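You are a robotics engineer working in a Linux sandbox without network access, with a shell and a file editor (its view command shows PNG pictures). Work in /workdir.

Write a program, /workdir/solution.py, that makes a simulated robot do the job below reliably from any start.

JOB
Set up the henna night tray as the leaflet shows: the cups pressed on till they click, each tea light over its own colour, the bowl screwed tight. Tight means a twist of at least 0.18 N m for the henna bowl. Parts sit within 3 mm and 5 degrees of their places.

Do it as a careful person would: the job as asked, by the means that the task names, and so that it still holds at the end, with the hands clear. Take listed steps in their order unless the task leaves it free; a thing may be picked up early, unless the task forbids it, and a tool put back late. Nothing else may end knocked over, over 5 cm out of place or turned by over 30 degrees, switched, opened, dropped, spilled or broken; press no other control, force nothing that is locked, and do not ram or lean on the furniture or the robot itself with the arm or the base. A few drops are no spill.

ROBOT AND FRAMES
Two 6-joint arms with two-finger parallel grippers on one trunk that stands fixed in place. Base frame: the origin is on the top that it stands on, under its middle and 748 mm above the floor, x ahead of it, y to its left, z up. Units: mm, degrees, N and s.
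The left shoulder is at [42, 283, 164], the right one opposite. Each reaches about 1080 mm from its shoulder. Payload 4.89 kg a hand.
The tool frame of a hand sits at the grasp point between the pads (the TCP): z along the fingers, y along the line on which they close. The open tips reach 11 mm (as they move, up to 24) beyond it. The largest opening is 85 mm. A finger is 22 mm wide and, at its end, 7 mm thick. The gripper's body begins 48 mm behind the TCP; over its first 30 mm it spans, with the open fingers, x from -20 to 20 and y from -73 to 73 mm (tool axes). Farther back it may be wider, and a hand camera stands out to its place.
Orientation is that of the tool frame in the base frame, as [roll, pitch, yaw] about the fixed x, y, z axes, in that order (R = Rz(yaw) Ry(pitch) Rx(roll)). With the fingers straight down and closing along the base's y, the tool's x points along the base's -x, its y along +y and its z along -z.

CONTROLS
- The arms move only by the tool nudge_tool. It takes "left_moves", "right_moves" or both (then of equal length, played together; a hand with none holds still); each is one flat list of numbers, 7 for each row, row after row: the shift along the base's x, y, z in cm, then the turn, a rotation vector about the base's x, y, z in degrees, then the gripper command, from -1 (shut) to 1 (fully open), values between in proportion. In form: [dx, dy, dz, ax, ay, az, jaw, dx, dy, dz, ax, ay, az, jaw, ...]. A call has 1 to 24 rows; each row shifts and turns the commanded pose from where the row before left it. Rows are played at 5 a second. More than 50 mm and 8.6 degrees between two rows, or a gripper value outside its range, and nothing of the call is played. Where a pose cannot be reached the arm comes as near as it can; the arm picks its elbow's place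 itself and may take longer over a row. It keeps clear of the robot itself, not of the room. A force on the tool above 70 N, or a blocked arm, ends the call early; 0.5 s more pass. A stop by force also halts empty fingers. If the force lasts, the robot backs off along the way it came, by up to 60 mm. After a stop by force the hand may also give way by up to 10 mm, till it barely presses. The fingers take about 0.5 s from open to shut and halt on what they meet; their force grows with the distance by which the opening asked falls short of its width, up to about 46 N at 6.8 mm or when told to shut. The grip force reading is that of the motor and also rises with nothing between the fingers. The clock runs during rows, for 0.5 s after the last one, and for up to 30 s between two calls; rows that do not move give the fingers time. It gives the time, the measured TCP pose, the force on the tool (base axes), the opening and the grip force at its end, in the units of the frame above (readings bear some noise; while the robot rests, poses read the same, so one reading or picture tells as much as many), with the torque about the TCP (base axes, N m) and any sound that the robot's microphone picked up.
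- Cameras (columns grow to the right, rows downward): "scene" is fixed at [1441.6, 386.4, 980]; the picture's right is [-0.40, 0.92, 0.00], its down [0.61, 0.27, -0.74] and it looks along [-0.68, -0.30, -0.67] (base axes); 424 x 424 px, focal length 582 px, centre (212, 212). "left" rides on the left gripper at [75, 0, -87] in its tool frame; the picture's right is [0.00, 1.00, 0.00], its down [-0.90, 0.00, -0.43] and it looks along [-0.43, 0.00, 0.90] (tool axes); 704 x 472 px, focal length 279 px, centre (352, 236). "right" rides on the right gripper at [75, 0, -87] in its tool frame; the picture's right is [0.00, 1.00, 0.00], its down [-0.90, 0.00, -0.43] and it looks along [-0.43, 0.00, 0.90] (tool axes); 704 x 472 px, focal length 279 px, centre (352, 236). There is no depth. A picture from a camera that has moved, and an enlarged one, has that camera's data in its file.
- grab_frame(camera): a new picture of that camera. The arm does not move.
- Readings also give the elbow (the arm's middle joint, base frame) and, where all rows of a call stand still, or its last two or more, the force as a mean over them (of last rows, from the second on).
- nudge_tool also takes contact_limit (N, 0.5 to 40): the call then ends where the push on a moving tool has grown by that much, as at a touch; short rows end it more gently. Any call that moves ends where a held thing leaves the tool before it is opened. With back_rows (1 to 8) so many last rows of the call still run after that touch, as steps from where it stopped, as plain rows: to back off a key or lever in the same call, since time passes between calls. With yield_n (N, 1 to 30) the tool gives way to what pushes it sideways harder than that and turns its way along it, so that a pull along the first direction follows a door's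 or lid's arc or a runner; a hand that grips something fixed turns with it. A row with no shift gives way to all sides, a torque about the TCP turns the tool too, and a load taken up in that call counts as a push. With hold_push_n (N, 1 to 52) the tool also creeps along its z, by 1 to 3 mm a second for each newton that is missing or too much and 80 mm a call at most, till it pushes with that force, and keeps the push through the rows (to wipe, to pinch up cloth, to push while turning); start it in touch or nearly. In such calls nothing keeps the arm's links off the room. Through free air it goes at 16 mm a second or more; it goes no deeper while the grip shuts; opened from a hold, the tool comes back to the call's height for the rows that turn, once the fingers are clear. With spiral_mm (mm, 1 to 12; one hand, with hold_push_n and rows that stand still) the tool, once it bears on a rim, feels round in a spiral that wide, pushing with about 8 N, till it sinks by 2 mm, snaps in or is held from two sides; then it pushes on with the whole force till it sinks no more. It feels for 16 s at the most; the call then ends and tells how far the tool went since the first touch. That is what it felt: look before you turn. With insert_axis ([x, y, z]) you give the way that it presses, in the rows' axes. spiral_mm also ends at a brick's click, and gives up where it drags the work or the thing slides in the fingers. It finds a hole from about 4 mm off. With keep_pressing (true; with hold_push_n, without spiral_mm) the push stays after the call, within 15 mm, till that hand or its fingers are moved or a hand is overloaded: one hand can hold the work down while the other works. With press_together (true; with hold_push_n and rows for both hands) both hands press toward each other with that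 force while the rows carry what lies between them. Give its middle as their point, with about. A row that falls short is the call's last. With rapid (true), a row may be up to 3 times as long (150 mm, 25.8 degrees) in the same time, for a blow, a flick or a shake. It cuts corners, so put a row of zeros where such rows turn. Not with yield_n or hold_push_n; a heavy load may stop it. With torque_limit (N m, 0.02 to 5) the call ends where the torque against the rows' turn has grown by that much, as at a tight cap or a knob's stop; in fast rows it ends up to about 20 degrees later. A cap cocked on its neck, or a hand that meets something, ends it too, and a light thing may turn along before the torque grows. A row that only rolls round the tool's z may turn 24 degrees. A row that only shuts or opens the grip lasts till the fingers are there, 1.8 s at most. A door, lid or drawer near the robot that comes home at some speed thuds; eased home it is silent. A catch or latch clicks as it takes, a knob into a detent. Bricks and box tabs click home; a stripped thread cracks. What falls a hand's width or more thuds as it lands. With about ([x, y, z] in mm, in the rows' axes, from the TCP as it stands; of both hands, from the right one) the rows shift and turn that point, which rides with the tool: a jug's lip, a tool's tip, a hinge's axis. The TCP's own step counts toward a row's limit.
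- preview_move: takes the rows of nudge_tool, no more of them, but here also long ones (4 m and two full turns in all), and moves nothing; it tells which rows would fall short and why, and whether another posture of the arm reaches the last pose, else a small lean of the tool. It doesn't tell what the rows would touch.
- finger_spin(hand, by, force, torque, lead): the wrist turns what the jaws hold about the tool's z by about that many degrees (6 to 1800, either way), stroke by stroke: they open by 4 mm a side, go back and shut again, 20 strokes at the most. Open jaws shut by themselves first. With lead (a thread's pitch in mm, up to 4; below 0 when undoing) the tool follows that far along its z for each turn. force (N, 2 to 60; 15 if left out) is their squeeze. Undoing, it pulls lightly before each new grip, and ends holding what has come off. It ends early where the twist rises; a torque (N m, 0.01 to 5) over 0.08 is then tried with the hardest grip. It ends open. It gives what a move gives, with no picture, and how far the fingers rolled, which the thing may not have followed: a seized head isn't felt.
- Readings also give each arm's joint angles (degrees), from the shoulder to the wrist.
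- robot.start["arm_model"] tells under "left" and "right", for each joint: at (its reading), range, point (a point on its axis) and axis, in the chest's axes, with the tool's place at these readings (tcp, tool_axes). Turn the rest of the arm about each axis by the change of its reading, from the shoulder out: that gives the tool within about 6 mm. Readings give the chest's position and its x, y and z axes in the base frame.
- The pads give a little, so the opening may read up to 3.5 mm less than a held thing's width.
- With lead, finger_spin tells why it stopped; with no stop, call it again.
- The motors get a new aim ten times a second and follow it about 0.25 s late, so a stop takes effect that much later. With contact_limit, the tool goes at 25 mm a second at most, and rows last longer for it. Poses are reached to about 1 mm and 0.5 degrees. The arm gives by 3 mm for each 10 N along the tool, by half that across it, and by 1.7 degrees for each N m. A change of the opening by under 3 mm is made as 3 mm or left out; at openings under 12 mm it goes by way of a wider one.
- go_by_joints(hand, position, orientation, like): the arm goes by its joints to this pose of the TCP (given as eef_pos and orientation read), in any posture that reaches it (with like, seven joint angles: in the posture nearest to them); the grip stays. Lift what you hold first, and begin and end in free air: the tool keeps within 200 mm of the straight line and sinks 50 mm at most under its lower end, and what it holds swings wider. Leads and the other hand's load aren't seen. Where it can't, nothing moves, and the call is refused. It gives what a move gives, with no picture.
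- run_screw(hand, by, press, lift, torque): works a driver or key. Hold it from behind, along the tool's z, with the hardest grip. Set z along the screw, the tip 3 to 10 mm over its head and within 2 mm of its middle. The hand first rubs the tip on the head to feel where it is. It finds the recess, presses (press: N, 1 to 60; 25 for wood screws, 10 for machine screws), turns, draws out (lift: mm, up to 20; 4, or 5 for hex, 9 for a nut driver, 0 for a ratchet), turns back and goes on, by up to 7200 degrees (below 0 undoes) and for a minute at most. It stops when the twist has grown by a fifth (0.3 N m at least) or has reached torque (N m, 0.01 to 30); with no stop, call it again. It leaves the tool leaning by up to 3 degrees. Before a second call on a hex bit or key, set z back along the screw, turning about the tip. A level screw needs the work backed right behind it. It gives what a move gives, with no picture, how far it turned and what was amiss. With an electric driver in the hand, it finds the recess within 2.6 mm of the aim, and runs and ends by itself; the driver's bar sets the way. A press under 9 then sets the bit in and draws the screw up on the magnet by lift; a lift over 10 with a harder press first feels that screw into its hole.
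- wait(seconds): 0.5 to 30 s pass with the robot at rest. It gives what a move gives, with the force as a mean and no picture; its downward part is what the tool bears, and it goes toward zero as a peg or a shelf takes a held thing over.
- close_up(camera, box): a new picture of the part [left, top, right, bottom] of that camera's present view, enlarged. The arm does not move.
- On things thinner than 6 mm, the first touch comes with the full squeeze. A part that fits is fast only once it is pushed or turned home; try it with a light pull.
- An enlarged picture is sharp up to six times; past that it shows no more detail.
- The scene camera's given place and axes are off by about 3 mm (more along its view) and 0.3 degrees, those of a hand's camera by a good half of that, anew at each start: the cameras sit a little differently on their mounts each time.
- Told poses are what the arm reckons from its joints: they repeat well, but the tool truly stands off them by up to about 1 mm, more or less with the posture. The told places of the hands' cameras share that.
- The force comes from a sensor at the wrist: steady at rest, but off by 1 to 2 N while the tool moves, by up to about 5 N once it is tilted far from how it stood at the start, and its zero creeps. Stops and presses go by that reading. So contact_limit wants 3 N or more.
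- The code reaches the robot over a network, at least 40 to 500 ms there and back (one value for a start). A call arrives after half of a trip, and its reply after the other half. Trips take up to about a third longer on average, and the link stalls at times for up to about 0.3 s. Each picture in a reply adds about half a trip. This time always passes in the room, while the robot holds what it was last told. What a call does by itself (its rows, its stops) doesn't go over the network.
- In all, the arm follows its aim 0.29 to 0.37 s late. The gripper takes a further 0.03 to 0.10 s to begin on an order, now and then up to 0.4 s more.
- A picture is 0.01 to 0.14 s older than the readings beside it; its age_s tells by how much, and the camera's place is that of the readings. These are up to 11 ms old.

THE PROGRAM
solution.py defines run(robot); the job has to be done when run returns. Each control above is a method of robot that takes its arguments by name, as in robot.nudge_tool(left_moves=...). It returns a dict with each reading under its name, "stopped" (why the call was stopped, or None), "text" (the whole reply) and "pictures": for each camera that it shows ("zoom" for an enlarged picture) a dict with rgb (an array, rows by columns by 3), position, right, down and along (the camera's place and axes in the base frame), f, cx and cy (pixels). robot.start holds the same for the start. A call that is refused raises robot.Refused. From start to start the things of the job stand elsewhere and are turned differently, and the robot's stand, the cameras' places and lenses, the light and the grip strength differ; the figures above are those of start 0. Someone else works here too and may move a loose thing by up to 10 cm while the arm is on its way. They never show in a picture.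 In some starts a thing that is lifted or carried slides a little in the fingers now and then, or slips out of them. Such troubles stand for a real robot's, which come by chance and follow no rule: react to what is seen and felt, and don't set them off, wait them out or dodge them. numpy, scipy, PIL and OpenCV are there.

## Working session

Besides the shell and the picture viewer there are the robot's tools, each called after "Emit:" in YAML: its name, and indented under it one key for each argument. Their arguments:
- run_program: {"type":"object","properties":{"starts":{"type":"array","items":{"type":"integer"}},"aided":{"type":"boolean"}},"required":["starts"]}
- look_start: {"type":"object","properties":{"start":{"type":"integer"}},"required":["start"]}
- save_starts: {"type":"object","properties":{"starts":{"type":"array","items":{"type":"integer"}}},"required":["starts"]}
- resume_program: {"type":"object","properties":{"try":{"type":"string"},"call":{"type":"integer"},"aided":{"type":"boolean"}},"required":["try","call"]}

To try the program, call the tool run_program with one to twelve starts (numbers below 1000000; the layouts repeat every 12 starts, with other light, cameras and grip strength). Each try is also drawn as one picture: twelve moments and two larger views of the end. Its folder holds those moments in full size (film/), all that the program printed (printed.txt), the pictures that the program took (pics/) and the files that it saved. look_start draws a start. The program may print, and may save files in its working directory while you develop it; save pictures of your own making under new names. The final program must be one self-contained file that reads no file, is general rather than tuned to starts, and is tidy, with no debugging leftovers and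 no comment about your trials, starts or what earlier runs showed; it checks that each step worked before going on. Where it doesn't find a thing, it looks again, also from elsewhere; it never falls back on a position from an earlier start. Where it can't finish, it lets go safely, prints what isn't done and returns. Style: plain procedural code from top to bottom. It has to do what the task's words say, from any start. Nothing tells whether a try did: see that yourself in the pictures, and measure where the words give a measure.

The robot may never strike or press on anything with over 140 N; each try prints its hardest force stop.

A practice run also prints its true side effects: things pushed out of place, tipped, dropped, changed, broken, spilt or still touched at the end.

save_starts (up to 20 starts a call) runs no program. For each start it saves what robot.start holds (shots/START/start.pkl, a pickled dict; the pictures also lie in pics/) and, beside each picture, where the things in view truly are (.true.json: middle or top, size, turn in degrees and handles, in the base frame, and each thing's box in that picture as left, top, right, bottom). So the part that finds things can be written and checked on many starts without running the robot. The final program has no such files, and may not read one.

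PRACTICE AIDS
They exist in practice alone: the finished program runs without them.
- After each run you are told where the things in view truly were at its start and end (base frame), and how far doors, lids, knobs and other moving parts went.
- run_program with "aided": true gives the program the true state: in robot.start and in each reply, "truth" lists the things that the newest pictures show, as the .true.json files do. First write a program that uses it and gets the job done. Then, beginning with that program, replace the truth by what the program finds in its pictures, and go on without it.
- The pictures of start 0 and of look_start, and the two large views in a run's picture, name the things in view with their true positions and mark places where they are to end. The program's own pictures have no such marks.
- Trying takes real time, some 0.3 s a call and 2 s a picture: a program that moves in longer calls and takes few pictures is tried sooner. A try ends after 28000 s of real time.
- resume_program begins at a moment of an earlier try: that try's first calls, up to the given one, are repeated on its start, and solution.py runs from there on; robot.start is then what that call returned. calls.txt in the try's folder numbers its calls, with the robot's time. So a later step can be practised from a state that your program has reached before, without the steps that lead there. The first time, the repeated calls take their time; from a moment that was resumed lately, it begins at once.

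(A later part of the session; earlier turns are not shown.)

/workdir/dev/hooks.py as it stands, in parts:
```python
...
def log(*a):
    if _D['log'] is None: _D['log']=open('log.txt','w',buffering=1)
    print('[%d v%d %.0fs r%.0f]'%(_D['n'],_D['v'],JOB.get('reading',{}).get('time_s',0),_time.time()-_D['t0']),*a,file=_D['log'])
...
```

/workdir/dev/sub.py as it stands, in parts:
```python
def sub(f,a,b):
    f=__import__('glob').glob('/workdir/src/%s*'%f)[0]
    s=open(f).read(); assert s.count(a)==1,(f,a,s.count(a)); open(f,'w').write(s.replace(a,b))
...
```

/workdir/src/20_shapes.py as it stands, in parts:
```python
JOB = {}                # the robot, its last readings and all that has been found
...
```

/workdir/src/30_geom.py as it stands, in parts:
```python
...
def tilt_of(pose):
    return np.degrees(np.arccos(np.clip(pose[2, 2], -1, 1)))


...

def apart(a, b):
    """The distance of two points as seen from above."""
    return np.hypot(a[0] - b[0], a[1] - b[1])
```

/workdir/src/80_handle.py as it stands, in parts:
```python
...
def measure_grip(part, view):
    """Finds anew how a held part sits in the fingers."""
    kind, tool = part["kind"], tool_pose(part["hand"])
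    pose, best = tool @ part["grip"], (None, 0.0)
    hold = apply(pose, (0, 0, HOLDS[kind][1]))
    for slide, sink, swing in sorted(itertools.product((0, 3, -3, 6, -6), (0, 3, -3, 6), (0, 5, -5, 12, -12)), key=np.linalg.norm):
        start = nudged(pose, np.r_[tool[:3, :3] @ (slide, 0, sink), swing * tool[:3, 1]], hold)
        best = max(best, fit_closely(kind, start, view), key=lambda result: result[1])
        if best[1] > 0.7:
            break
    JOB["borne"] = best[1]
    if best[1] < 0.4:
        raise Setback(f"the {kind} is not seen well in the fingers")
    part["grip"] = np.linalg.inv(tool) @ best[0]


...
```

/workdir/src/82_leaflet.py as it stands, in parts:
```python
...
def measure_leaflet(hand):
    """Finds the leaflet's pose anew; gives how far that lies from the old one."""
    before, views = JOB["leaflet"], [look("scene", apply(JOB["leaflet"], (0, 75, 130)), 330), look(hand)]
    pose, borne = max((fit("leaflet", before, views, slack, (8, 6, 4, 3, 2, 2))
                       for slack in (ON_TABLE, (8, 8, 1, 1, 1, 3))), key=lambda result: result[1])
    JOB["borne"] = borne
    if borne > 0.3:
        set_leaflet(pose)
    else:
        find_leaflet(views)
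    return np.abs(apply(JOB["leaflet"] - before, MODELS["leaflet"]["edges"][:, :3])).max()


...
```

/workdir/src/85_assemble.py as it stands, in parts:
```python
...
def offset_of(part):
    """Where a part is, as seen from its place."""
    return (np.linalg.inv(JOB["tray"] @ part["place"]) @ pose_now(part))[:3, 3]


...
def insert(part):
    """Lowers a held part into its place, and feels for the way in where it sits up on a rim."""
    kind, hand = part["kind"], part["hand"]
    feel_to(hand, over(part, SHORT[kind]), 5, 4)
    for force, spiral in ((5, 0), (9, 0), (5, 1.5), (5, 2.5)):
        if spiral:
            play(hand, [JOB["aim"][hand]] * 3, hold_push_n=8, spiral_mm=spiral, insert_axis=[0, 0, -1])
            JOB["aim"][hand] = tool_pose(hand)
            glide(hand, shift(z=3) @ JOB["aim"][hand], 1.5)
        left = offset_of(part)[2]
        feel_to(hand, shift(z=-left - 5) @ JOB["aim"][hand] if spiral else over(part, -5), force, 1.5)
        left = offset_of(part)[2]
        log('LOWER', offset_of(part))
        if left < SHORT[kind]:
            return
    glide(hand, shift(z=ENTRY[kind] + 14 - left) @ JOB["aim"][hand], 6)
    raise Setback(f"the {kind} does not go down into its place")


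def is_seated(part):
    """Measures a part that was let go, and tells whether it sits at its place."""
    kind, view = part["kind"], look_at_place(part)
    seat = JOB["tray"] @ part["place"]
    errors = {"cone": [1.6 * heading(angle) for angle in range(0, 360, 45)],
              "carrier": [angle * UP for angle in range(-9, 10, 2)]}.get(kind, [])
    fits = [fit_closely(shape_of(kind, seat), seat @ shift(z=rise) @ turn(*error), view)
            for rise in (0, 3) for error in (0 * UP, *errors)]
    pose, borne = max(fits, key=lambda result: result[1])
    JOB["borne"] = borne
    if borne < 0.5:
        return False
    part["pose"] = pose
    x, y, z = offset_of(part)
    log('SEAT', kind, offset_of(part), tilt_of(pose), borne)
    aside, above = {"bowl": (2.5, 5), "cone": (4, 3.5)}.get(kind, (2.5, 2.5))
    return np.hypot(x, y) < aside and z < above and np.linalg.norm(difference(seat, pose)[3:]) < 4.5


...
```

```bash
cd /workdir && cat src/70_survey.py src/72_search.py
```

```text
# ---------------------------------------------------------------- the tray, the leaflet, the mats

LEVEL = (20, 20, 10, 1e-3, 1e-3, 10)     # the slack of a thing that is known to stand level
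ON_TABLE = (8, 8, 1e-3, 1e-3, 1e-3, 3)
FREE = (20, 20, 10, 10, 10, 10)
CLOSE = (2, 1.5, 1, 0.7, 0.5, 0.5)       # the reaches of a fit that begins close to its goal


def spot_tray(view, middle, half):
    """The tray's rough pose from its colours, and how well they agree (0 to 1)."""
    points, rgb, _ = overhead(view, middle, half, 3)
    span = np.arange(-129, 130, 3)
    x, y = np.meshgrid(span, span)

    def share(colour, where):
        return cv2.filter2D(masks[colour], -1, np.float32(where / where.sum()), borderType=cv2.BORDER_CONSTANT)

    masks = {colour: np.float32(has_colour(rgb, colour)) for colour in ("pink", "green", "yellow")}
    best = (None, -1.0)
    for yaw in bearing(JOB["tray"][:3, 0]) + np.arange(-90, 90, 3):
        reach = [np.hypot(x - peg[0], y - peg[1]) for peg in PEG_RING * np.array([heading(yaw + 45 + 90 * k) for k in range(4)])]
        ring = (np.abs(np.hypot(x, y) - 102) < 24) & (np.min(reach, axis=0) > 36)
        score = (share("pink", np.minimum(reach[0], reach[2]) < 33)
                 + share("green", np.minimum(reach[1], reach[3]) < 33) + share("yellow", ring)) / 3
        if score.max() > best[1]:
            best = shift(*points.reshape(-1, 3)[score.argmax()]) @ turn(z=yaw), score.max()
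    return best


def fit_tray(view, rough):
    """The tray's pose and support in a view, from a pose that may be some mm off."""
    eye, best = view["eye"][:3, 3], (rough, 0.0)
    nearer = unit(eye - rough[:3, 3])
    for rise, yaw, x, y in itertools.product((0, 8, -8), (0, 2.5, -2.5), (0, 4, -4), (0, 4, -4)):
        start = shift(*(rise * nearer + (x, y, 0))) @ rough @ turn(z=yaw)
        best = max(best, fit("tray", start, [view], LEVEL, (5, 4, 3, 3, 2, 1.5, 1, 0.7)), key=lambda r: r[1])
        if best[1] > 0.7:
            break
    return best


def spot_leaflet(views):
    """The leaflet's rough pose: where, facing the tray, paper best fills its outline."""
    inside, outside = (leaflet_edges(inset, 40)[:, :3] for inset in (10, -10))
    papers = [cv2.blur(np.where(view["clear"], np.float32(has_colour(view["rgb"], "paper")) - 0.5, 0), (3, 3))
              for view in views]
    places = np.array(list(itertools.product(range(-250, 251, 10), range(120, 380, 8), [0])))
    foot, best = JOB["tray"] @ shift(z=-FLOOR), (None, -np.inf)
    for yaw in range(0, 360, 3):
        facing = foot @ turn(z=yaw)
        score = sum(sign * sample(paper, project(view, apply(facing, places[:, None] + border))).mean(axis=1)
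                    for view, paper in zip(views, papers) for sign, border in ((1, inside), (-1, outside)))
        if score.max() > best[1]:
            best = facing @ shift(*places[score.argmax()]), score.max()
    return best[0]


def leaflet_blocks(pose):
    sheet = pose @ turn(x=LEAFLET_SLOPE) @ shift(y=LEAFLET_HEIGHT / 2)
    return {"sheet": block(-3, 1, 0, LEAFLET_WIDTH / 2 + 2, LEAFLET_HEIGHT / 2 + 2, sheet),
            "foot": block(0, 2, 0, LEAFLET_WIDTH / 2, LEAFLET_FOOT / 2, pose @ shift(y=LEAFLET_FOOT / 2))}


def set_leaflet(pose):
    JOB["leaflet"] = pose
    JOB["fixtures"].update(leaflet_blocks(pose))


def find_leaflet(views):
    set_leaflet(fit("leaflet", spot_leaflet(views), views, ON_TABLE, (10, 8, 6, 4, 3, 2))[0])


def find_mats(views):
    """The blue mats near the tray, as blocks."""
    middle, tint, mats = apply(JOB["tray"], (0, 0, MAT - FLOOR)), 0, []
    for view in views:
        points, rgb, seen = overhead(view, middle, 560, 2)
        rgb = cv2.blur(rgb, (3, 3))
        tint = np.maximum(tint, rgb @ (-0.7, 0, 1) * (has_colour(rgb, "blue") & seen))
    blue = ndimage.binary_opening(tint > 0, iterations=3)
    labels, count = ndimage.label(ndimage.binary_closing(blue, iterations=3))
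    for patch in sorted((labels == k + 1 for k in range(count)), key=np.sum, reverse=True):
        patch = ndimage.binary_opening(patch & (tint > 0.6 * np.median(tint[patch])), iterations=5)
        if patch.sum() > 2500 and len(mats) < 2:
            (x, y), sides, yaw = cv2.minAreaRect(np.float32(points[patch][:, :2]))
            if apart((x, y), middle) < 450:
                pose = shift(x, y, JOB["table"]) @ turn(z=yaw)
                mats.append(block(0, MAT, 0, sides[0] / 2 + 5, sides[1] / 2 + 5, pose))
    JOB["mats"] = mats
    JOB["fixtures"].update(enumerate(mats))


def set_tray(pose):
    """Takes up a new pose of the tray; the parts that are set on it go along."""
    for part in JOB["parts"]:
        if part["state"] == "set":
            part["pose"] = pose @ np.linalg.inv(JOB["tray"]) @ part["pose"]
    JOB["tray"] = pose


def calibrate(camera, sights):
    """Finds how the camera sits on its mount, from pairs of a view and the tray's pose in it.

    The hands' cameras also settle where the tray is; the scene camera has to agree with that.
    """
    tray, marks = JOB["tray"], MODELS["tray"]["edges"][::12, :3]
    slack = (*[1e-2] * 6, 3, 3, 5, 0.3, 0.3, 0.3) if camera == "scene" else (*LEVEL, 2, 2, 2.5, 0.15, 0.15, 0.15)
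    seen = [(view["told"], apply(np.linalg.inv(view["eye"]) @ fit("tray", pose, [view], FREE, (1, 0.7, 0.5, 0.5))[0], marks))
            for view, pose in sights]

    def unpack(numbers):
        numbers = numbers * slack
        return nudged(tray, numbers[:6], tray[:3, 3]), shift(*numbers[6:9]) @ turn(*numbers[9:])

    def misses(numbers):
        pose, mount = unpack(numbers)
        return np.r_[np.ravel([apply(told @ mount, local) - apply(pose, marks) for told, local in seen]), 0.4 * numbers]

    result = least_squares(misses, np.zeros(12))
    if np.sqrt(np.mean(result.fun[:-12] ** 2)) > 1.2:
        raise Setback(f"the {camera} camera's sights of the tray disagree")
    pose, JOB["mount"][camera] = unpack(result.x)
    set_tray(pose)
    JOB["table"] = pose[2, 3] - FLOOR


def calibrate_hand(hand):
    """Looks at the tray with the hand turned and leaning in several ways."""
    park(OTHER[hand])
    sights = []
    for swing, lean in ((-95, 0), (-30, 22), (30, -22), (95, 0)):
        middle = JOB["tray"][:3, 3]
        yaw = bearing(apply(MIRROR[hand], SHOULDER) - middle) + swing
        room = surroundings(hand)
        poses = (shift(*middle) @ turn(*share * lean * JOB["leaflet"][:3, 1]) @ pointing_down((0, 0, height), yaw) @ shift(-25)
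                 for share in (1, 0.6, 0) for height in (160, 200, 260))
        pose = next((pose for pose in poses if clearance(room, hand, pose, 85) > 12), None)
        if pose is None:
            continue
        travel(hand, pose)
        view = look(hand)
        tray, borne = fit_tray(view, spot_tray(view, middle, 300)[0])
        if borne > 0.5:
            set_tray(tray)
            sights.append((view, tray))
    if len(sights) < 2:
        raise Setback(f"the {hand} camera did not get a good sight of the tray")
    calibrate(hand, sights)


def calibrate_scene():
    middle = JOB["tray"][:3, 3]
    view = look("scene", middle, 150)
    tray, borne = fit_tray(view, spot_tray(view, middle, 200)[0])
    if borne < 0.4:
        raise Setback("the scene camera did not get a good sight of the tray")
    calibrate("scene", [(view, tray)])


def get_bearings():
    """Finds the tray, the leaflet and the mats, and calibrates the three cameras."""
    for hand in HANDS:
        raise_hand(hand)
    views = [look(camera) for camera in ("scene", *HANDS)]
    JOB["tray"], agreement = max((spot_tray(view, np.array([450, 0, 0]), 600) for view in views),
                                 key=lambda result: result[1])
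    if agreement < 0.3:
        raise Setback("the tray is not in sight")
    JOB["table"] = JOB["tray"][2, 3] - FLOOR
    find_leaflet(views)
    hands = sorted(HANDS, key=lambda hand: -apart(apply(MIRROR[hand], SHOULDER), JOB["leaflet"][:3, 3]))
    calibrate_hand(hands[0])
    park(hands[0])
    calibrate_scene()
    views[0] = look("scene")
    find_mats(views[:1])
    calibrate_hand(hands[1])
    find_leaflet([{**view, "eye": view["told"] @ JOB["mount"][view["camera"]]} for view in views])
    JOB["leaflet home"] = JOB["leaflet"]


def viewpoints(middle, radius, height):
    """Poses from which a hand's camera overlooks a round patch, with the share that it sees."""
    span = np.linspace(-radius, radius, 9)
    spots = middle + np.array([(x, y, 0) for x in span for y in span if np.hypot(x, y) <= radius])
    for hand in HANDS:
        room = surroundings(hand, other_joints=rest_joints(OTHER[hand]))
        for yaw, aside in itertools.product(range(0, 360, 30), ((0, 0), (0, 90), (0, -90), (-70, 0))):
            pose = pointing_down(middle + height * UP, yaw) @ shift(*aside)
            if clearance(room, hand, pose, 85) > 8:
                view = screened(blank_view(hand, pose @ HAND_CAMERA), robot_bodies(hand, joints_for(hand, pose)))
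                yield hand, pose, in_sight(view, spots).mean()


def overlook(middle, radius, height=240):
    """Views of a round patch: two from a hand's camera at different places, and the scene's."""
    options, views, eyes = list(viewpoints(middle, 0.85 * radius, height)), [], []

    def merit(option):
        hand, pose, share = option
        spread = min([140] + [apart((pose @ HAND_CAMERA)[:3, 3], eye) for eye in eyes])
        effort = np.abs(joints_for(hand, pose) - joints_now(hand)) @ (1, 1, 1, 0, 0, 0.3)
        return share + spread / 300 - effort / 1500

    while options and len(views) < 2:
        hand, pose, _ = options.pop(int(np.argmax([merit(option) for option in options])))
        park(OTHER[hand])
        JOB["jaw"][hand] = 85.0
        travel(hand, pose)
        views.append(look(hand, middle, radius))
        eyes.append(views[-1]["eye"][:3, 3])
    drawings = apply(JOB["leaflet"], leaflet_edges(25)[:, :3])
    return [screened(view, [drawings]) for view in views + [look("scene", middle, radius)]]



# ---------------------------------------------------------------- finding the parts
# A part is a dict of kind, colour, pose and state (loose, held or set); a held one also
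# has its hand and its grip, which is its pose in the tool's frame.

# The tilts at which each kind may come to rest, the likeliest first.
RESTING = {"cup": (0, 20, 180, 60, 85, 160), "light": (0, 17, 90), "pillar": (0, 90, 15, 82),
           "carrier": (0, 6, 165), "bowl": (0, 61, 18, 85, 180), "lid": (0, 12, 132), "cone": (0, 85, 90, 78)}
COLOURS = {"light": ("pink", "green"), "pillar": ("red",), "cone": ("green",)}


def centre_of(kind, pose):
    return apply(pose, (0, 0, MODELS[kind]["height"] / 2))


def shape_of(kind, pose):
    """A standing cone shows only its head; the rest is in the rack or the carrier."""
    return "cone head" if kind == "cone" and tilt_of(pose) < 20 else kind


def missing_kinds():
    return [kind for kind, count in COUNTS.items() if sum(part["kind"] == kind for part in JOB["parts"]) < count]


def forget(part):
    JOB["parts"] = [other for other in JOB["parts"] if other is not part]
    JOB["last seen"][part["kind"]] = part["pose"][:3, 3]


def is_taken(kind, pose, without=None):
    """Whether a known part is where this one would be."""
    def size(kind):
        return min(MODELS[kind]["radius"], MODELS[kind]["height"] / 2)

    return any(np.linalg.norm(centre_of(kind, pose) - centre_of(part["kind"], part["pose"])) < size(kind) + size(part["kind"])
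               or apart(centre_of(kind, pose), centre_of(part["kind"], part["pose"])) < 25 * (part["state"] == "loose")
               for part in JOB["parts"] if part is not without)


def edge_maps(view, middle):
    """For eight directions, how much more of an edge there is near each pixel than farther off."""
    if "maps" not in view:
        pixel = np.linalg.norm(middle - view["eye"][:3, 3]) / view["f"]
        near = cv2.getStructuringElement(cv2.MORPH_ELLIPSE, (2 * int(1.6 / pixel + 0.7) + 1,) * 2)
        maps = []
        for cos, sin, _ in map(heading, np.arange(0, 180, 22.5)):
            strength = edge_strength(view["slopes"], -sin, cos) ** 2
            edge = cv2.dilate(np.float32(strength / (strength + 80)), near)
            maps.append(np.where(view["clear"], edge - 0.8 * cv2.blur(edge, (int(28 / pixel),) * 2), np.float32(0.2)))
        view["maps"] = np.array(maps)
    return view["maps"]


def resting_pose(kind, tilt):
    """The pose of a part that lies at this tilt on the ground, with its centre over the origin."""
    pose = turn(y=tilt)
    lowest = (np.array(SECTIONS[kind]) @ (pose[2, 0], pose[2, 2])).min()
    return shift(-pose[0, 2] * MODELS[kind]["height"] / 2, 0, -lowest) @ pose


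def attitudes(kind, tilt):
    """All the ways in which a part may lie at this tilt: on the table, a mat or at its place."""
    grounds = {0, MAT}
    if kind in JOB["last seen"] and tilt < 25:
        grounds |= {FLOOR + place[2, 3] for name, _, place in steps() if name == kind}
    spins = range(0, 90, 5) if kind == "carrier" else [0]
    step = {"carrier": 90, "cone": 5}.get(kind, 15 if 30 < tilt < 150 else 30) if tilt % 180 else 360
    return [shift(z=JOB["table"] + ground) @ turn(z=yaw) @ resting_pose(kind, tilt) @ turn(z=spin)
            for ground in grounds for yaw in range(0, 360, step) for spin in spins]


def square_grid(half, step):
    span = np.arange(-half + step / 2, half, step)
    return np.dstack([*np.meshgrid(span, span), np.zeros((len(span),) * 2)]).reshape(-1, 3)


def edge_scores(view, shape, pose, offsets):
    """For each offset of the pose, how much of the outline has an edge of the view near it."""
    edges = outline(shape, pose, view["eye"][:3, 3], 90)
    middle, pixels = edges[:, :3].mean(axis=0), project(view, edges[:, :3])
    ways = np.round(bearing((project(view, edges[:, :3] + edges[:, 3:]) - pixels).T) / 22.5).astype(int)
    moves = project(view, middle + offsets) - project(view, middle) + 0.5
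    maps = view["maps"]
    column, row = (np.clip(pixels[:, k] + moves[:, k, None], 0, maps.shape[2 - k] - 1).astype(int) for k in (0, 1))
    return maps[ways % 8, row, column].mean(axis=1)


def likely_poses(kind, poses, views, middle, radius, without=None):
    """The best scores and poses among these poses, each shifted all over a round patch."""
    found, offsets = [], square_grid(45, 2.5)
    for view in views:
        edge_maps(view, middle)
    for tile in middle * (1, 1, 0) + square_grid(45 * np.ceil(radius / 45), 90):
        for pose in poses if apart(tile, middle) < radius + 30 else ():
            scores = np.mean([edge_scores(view, shape_of(kind, pose), shift(*tile) @ pose, offsets) for view in views], axis=0)
            peaks = (scores == ndimage.maximum_filter(scores.reshape(36, 36), 7).ravel()) & (scores > 0.22)
            found += [(score, shift(*tile + offset) @ pose) for score, offset in zip(scores[peaks], offsets[peaks])]
    best = []
    for score, pose in sorted(found, key=lambda item: -item[0]):
        if len(best) < 12 and not is_taken(kind, pose, without):
            if sum(apart(centre_of(kind, pose), centre_of(kind, other)) < 12 for _, other in best) < 2:
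                best.append((score, pose))
    return best


def colour_share(kind, pose, views, colour):
    """How much of the part's body has this colour in the views."""
    ring = {"light": (9, 14), "pillar": (8, 37), "cone": (5, 106)}[kind]
    points = apply(pose, circle_edge(*ring)[:, :3])
    shown = [has_colour(sample(view["rgb"], project(view, points)[None])[0], colour)[in_sight(view, points)]
             for view in views]
    return np.concatenate([*shown, [False]]).mean()


def sight_of(kind, pose, view):
    return in_sight(view, apply(pose, MODELS[shape_of(kind, pose)]["edges"][:, :3])).mean()


def settle(kind, rough, views):
    """A part's pose from a rough one, and its support, each view being allowed a small error."""
    best, shape = (rough, 0.0), shape_of(kind, rough)
    lean = 0.3 if tilt_of(rough) < 3 and kind != "cone" else 8
    for reaches in ((2, 1.6, 1.3, 1, 0.8), (3.5, 3, 2.5, 2, 1.6, 1.3, 1, 0.8)):
        pose, _ = fit(shape, rough, views, (3, 3, 2, lean, lean, 8), reaches)
        shares = [sight_of(kind, pose, view) for view in views]
        borne = [fit(shape, pose, [view], [0.5] * 6, (1.2, 0.8, 0.6))[1] * max(share, 0.6)
                 for view, share in zip(views, shares)]
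        best = max(best, (pose, sum(borne) / max(sum(shares), 0.8)), key=lambda result: result[1])
    return best


def detect(kind, tilt, views, middle, radius):
    """The parts of this kind and about this tilt that the views seem to show, with their merits."""
    found = []
    for score, rough in likely_poses(kind, attitudes(kind, tilt), views, middle, radius):
        pose, borne = settle(kind, rough, views)
        share, colour = max([(colour_share(kind, pose, views, colour), colour) for colour in COLOURS.get(kind, ())]
                            or [(0.8, None)])
        merit = score + borne + 0.5 * (share - 0.8)
        if sum(sight_of(kind, pose, view) for view in views) < 1.3:
            merit = min(merit, 0.8 + merit / 20)
        if share > 0.4:
            found.append((merit, {"kind": kind, "pose": pose, "colour": colour, "state": "loose"}))
    return found


def take_stock(patches):
    """Brings the list of parts up to date from patches (views, middle, radius).

    Gives the places where a part that is still missing might be, the likeliest first.
    """
    for views, middle, radius in patches:
        for part in JOB["parts"]:
            kind, pose = part["kind"], part["pose"]
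            if part["state"] == "loose" and sum(sight_of(kind, pose, view) for view in views) > 1.5:
                if settle(kind, pose, views)[1] < 0.4:
                    forget(part)
    doubtful = []
    for rank in range(max(map(len, RESTING.values()))):
        found = [item for kind in missing_kinds() if rank < len(RESTING[kind])
                 for patch in patches for item in detect(kind, RESTING[kind][rank], *patch)]
        for merit, part in sorted(found + doubtful, key=lambda item: -item[0]):
            if merit > (1.0 if rank == 0 else 0.92) and part["kind"] in missing_kinds() and not is_taken(part["kind"], part["pose"]):
                JOB["parts"].append(part)
                part["merit"] = merit
        doubtful += found
    return [centre_of(part["kind"], part["pose"]) for merit, part in sorted(doubtful, key=lambda item: -item[0])
            if merit > 0.6 and part["kind"] in missing_kinds() and not is_taken(part["kind"], part["pose"])]


def mark_rack():
    """Takes the rack to run under the standing cones."""
    feet = np.array([apply(part["pose"], (0, 0, 90)) for part in JOB["parts"]
                     if shape_of(part["kind"], part["pose"]) == "cone head" and part["state"] == "loose"])
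    if len(feet) == COUNTS["cone"]:
        along = np.linalg.svd(feet - feet.mean(axis=0))[2][0]
        pose = shift(*feet.mean(axis=0)[:2], JOB["table"]) @ turn(z=bearing(along))
        JOB["fixtures"]["rack"] = block(0, MAT + 58, 0, 104, 15, pose)


def seek(kind, hints=()):
    """Looks at one place after another till no part of this kind is missing."""
    tray, visited, hints = JOB["tray"][:3, 3], [], list(hints)
    anchors = [mat[0][:3, 3] for mat in JOB["mats"]] or [tray]
    if kind in JOB["last seen"]:
        anchors = [JOB["last seen"][kind]]
    places = [anchor + reach * heading(angle) for reach, step in ((0, 360), (210, 60), (390, 30))
              for anchor in anchors for angle in range(0, 360, step)]
    while kind in missing_kinds() and len(visited) < 24 and (hints or places):
        hinted = bool(hints)
        middle = np.r_[(hints or places).pop(0)[:2], JOB["table"] + 20]
        if apart(middle, tray) < 620 and all(apart(middle, place) > 40 or hinted > close for place, close in visited):
            visited.append((middle, hinted))
            radius = 90 if hinted else 170
            found = take_stock([(overlook(middle, radius, 180), middle, radius)])
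            hints += [] if hinted else found[:1]


def survey():
    """Finds all parts, on and round the mats."""
    middles = [mat[0][:3, 3] for mat in JOB["mats"]]
    lowest = min(JOB["aim"].values(), key=lambda pose: pose[2, 3])
    patches = [(overlook(middle, 230), middle, 260) for middle in sorted(middles, key=lambda m: apart(m, lowest[:3, 3]))]
    if patches:
        find_mats([view for views, _, _ in patches for view in views])
    hints = take_stock(patches)[:3]
    for kind in missing_kinds():
        seek(kind, hints)
    mark_rack()
```

```bash
cd /workdir && cat dev/sub.py && cat src/*.py | awk 'length>120' | wc -l && cat src/*.py | awk 'length>110' | wc -l && grep -n '.\{121,\}' src/*.py | cut -c1-60 && cat sm lg && grep -n merit dev/*.py | head
```

```text
def sub(f,a,b):
    f=__import__('glob').glob('/workdir/src/%s*'%f)[0]
    s=open(f).read(); assert s.count(a)==1,(f,a,s.count(a)); open(f,'w').write(s.replace(a,b))
def func(f,name,new):
    """replace the whole top-level function"""
    import re
    f=__import__('glob').glob('/workdir/src/%s*'%f)[0]
    s=open(f).read(); m=re.search(r'^def %s\(.*?(?=^\S|\Z)'%name,s,re.S|re.M); assert m,name
    tail='\n\n\n' if m.end()<len(s) else '\n'
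    open(f,'w').write(s[:m.start()]+(new.strip('\n')+tail if new.strip() else '')+s[m.end():])
17
41
src/62_room.py:78:            + [piece for name, piece in JO
src/64_move.py:185:            best = max(best, (away + 2 * 
src/70_survey.py:22:        reach = [np.hypot(x - peg[0], y 
src/70_survey.py:109:    seen = [(view["told"], apply(np.lin
src/70_survey.py:136:        poses = (shift(*middle) @ turn(
src/72_search.py:36:    return any(np.linalg.norm(centre_of(
src/72_search.py:96:            scores = np.mean([edge_score
src/72_search.py:164:            if merit > (1.0 if rank == 
src/72_search.py:204:    patches = [(overlook(middle, 230), 
src/80_handle.py:145:    rough = [before] + [pose for _, pos
src/80_handle.py:146:    pose, borne = max((settle(kind, pos
src/80_handle.py:227:    for slide, sink, swing in sorted(it
src/80_handle.py:261:        parts = [part for part in JOB["
src/82_leaflet.py:22:            spare = min(clearance(room,
src/82_leaflet.py:24:                options.append((strain(
src/85_assemble.py:17:        bodies.append(apply(pose @ mid
src/85_assemble.py:195:    reply = command("finger_spin", ha
#!/bin/bash
# sm RUN : one-glance summary of each try
for d in /workdir/runs/$(printf %03d $1)_start*; do echo "== $(basename $d) $(tail -1 $d/calls.txt)"; grep -E '!!|> make_room|> put_down|> set_aside|END|thud|crack|out of reach|blocked|Error' $d/log.txt | sed -E 's/ [0-9]+s r[0-9]+\]/]/; s/Setback//; s/, /,/g' | cut -c1-${2:-170} | head -${3:-14}; done
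#!/bin/bash
# lg RUN START FROMCALL TOCALL
f=$(ls -d /workdir/runs/$(printf %03d $1)_start$2*)/log.txt
awk -v a=$3 -v b=$4 '{n=substr($1,2)+0} !/^\[/{n=m} {m=n} n>=a&&n<=b' $f | sed -E 's/ [0-9]+s r[0-9]+\]/]/; s/   \. nudge_//; s/contact_limit/cl/; s/, /,/g; s/stopped in row/row/; s/\(<([a-z]+) +[a-z]* ?(held|loose)[^>]*>/(\1/' | tr -d "'" | cut -c1-${5:-260}
dev/exp_main.py:7:        for p in JOB['parts']: log(_short(p),p['merit'])
dev/t_stock.py:14:    if p['merit']<1.15 or e>2.5: out.append('%s %.2f e%.0f t%.0f'%(p['kind'],p['merit'],e,tilt_of(p['pose'])))
```

```bash
cd /workdir && cp -r src /tmp/src_before_tidy && cat > /tmp/e1.py <<'EOF'
from sub import *
# dev leftovers
sub('85',"        log('LOWER', offset_of(part))\n","")
sub('85',"    log('SEAT', kind, offset_of(part), tilt_of(pose), borne)\n","")
sub('85','''LEVEL)
    JOB["borne"] = borne
''','LEVEL)\n')
sub('85','    JOB["borne"] = borne\n','')
sub('82','    JOB["borne"] = borne\n','')
sub('80','    JOB["borne"] = borne\n','')
sub('80','    JOB["borne"] = best[1]\n','')
sub('72','                part["merit"] = merit\n','')
sub('72','''# A part is a dict of kind, colour, pose and state (loose, held or set); a held one also
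# has its hand and its grip, which is its pose in the tool's frame.
''','''# A part is a dict of kind, colour, pose and state (loose, held or set). Once it is taken, it
# has its hand and its grip, which is its pose in the tool's frame. Once it is set, it has
# its place in the tray's frame and the number of its step; "fastened" marks that it has been
# pressed or screwed on and may not be lifted again.
''')
sub('30','''def apart(a, b):''','''def best_of(results):
    """The pair (pose, score) with the highest score."""
    return max(results, key=lambda result: result[1])


def ranked(options):
    """The tuples in the order of their first items, the lowest first."""
    return sorted(options, key=lambda option: option[0])


def apart(a, b):''')
EOF
./py /tmp/e1.py; grep -n 'key=lambda' src/*.py | cut -c1-190; echo; grep -n '.\{111,\}' src/*.py | cut -d: -f1,2 | tr '\n' ' '
```

```text
src/30_geom.py:64:    return max(results, key=lambda result: result[1])
src/30_geom.py:69:    return sorted(options, key=lambda option: option[0])
src/70_survey.py:37:        best = max(best, fit("tray", start, [view], LEVEL, (5, 4, 3, 3, 2, 1.5, 1, 0.7)), key=lambda r: r[1])
src/70_survey.py:167:                                 key=lambda result: result[1])
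src/70_survey.py:172:    hands = sorted(HANDS, key=lambda hand: -apart(apply(MIRROR[hand], SHOULDER), JOB["leaflet"][:3, 3]))
src/72_search.py:102:    for score, pose in sorted(found, key=lambda item: -item[0]):
src/72_search.py:131:        best = max(best, (pose, sum(borne) / max(sum(shares), 0.8)), key=lambda result: result[1])
src/72_search.py:165:        for merit, part in sorted(found + doubtful, key=lambda item: -item[0]):
src/72_search.py:169:    return [centre_of(part["kind"], part["pose"]) for merit, part in sorted(doubtful, key=lambda item: -item[0])
src/72_search.py:204:    lowest = min(JOB["aim"].values(), key=lambda pose: pose[2, 3])
src/72_search.py:205:    patches = [(overlook(middle, 230), middle, 260) for middle in sorted(middles, key=lambda m: apart(m, lowest[:3, 3]))]
src/80_handle.py:48:    return min(options, key=lambda option: option[0])
src/80_handle.py:65:        for _, hand, grip in sorted(options, key=lambda option: option[0]):
src/80_handle.py:93:    return sorted(spots, key=lambda spot: apart(spot, part["pose"][:3, 3]))
src/80_handle.py:105:        yield from [pose for _, pose in sorted(options, key=lambda option: option[0])[:6 if tilt else 1]]
src/80_handle.py:136:    return JOB["table"] + min(grounds, key=lambda ground: abs(JOB["table"] + ground - point[2]))
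src/80_handle.py:146:    pose, borne = max((settle(kind, pose, [view]) for pose in rough if apart(pose[:3, 3], before[:3, 3]) < 22), key=lambda result: result[1])
src/80_handle.py:228:        best = max(best, fit_closely(kind, start, view), key=lambda result: result[1])
src/80_handle.py:263:        part = min(parts, key=lambda part: (part["state"] != "held", apart(part["pose"][:3, 3], goal)))
src/82_leaflet.py:25:    return min(options, key=lambda option: option[0])[1:] if options else None
src/82_leaflet.py:87:                       for slack in (ON_TABLE, (8, 8, 1, 1, 1, 3))), key=lambda result: result[1])
src/82_leaflet.py:118:    return slide_leaflet([pose for price, pose in sorted(options, key=lambda option: option[0]) if price < np.inf])
src/82_leaflet.py:129:        slide_leaflet([pose for pose, _ in sorted(leaflet_places(), key=lambda place: place[1])])
src/85_assemble.py:103:    pose, borne = max(fits, key=lambda result: result[1])

src/62_room.py:77 src/62_room.py:78 src/64_move.py:185 src/70_survey.py:17 src/70_survey.py:22 src/70_survey.py:108 src/70_survey.py:109 src/70_survey.py:118 src/70_survey.py:136 src/70_survey.py:192 src/72_search.py:25 src/72_search.py:38 src/72_search.py:39 src/72_search.py:52 src/72_search.py:87 src/72_search.py:98 src/72_search.py:100 src/72_search.py:140 src/72_search.py:166 src/72_search.py:169 src/72_search.py:194 src/72_search.py:205 src/80_handle.py:8 src/80_handle.py:15 src/80_handle.py:34 src/80_handle.py:81 src/80_handle.py:90 src/80_handle.py:145 src/80_handle.py:146 src/80_handle.py:201 src/80_handle.py:226 src/80_handle.py:259 src/82_leaflet.py:22 src/82_leaflet.py:24 src/82_leaflet.py:51 src/82_leaflet.py:101 src/82_leaflet.py:118 src/85_assemble.py:16 src/85_assemble.py:17 src/85_assemble.py:132 src/85_assemble.py:191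 
```

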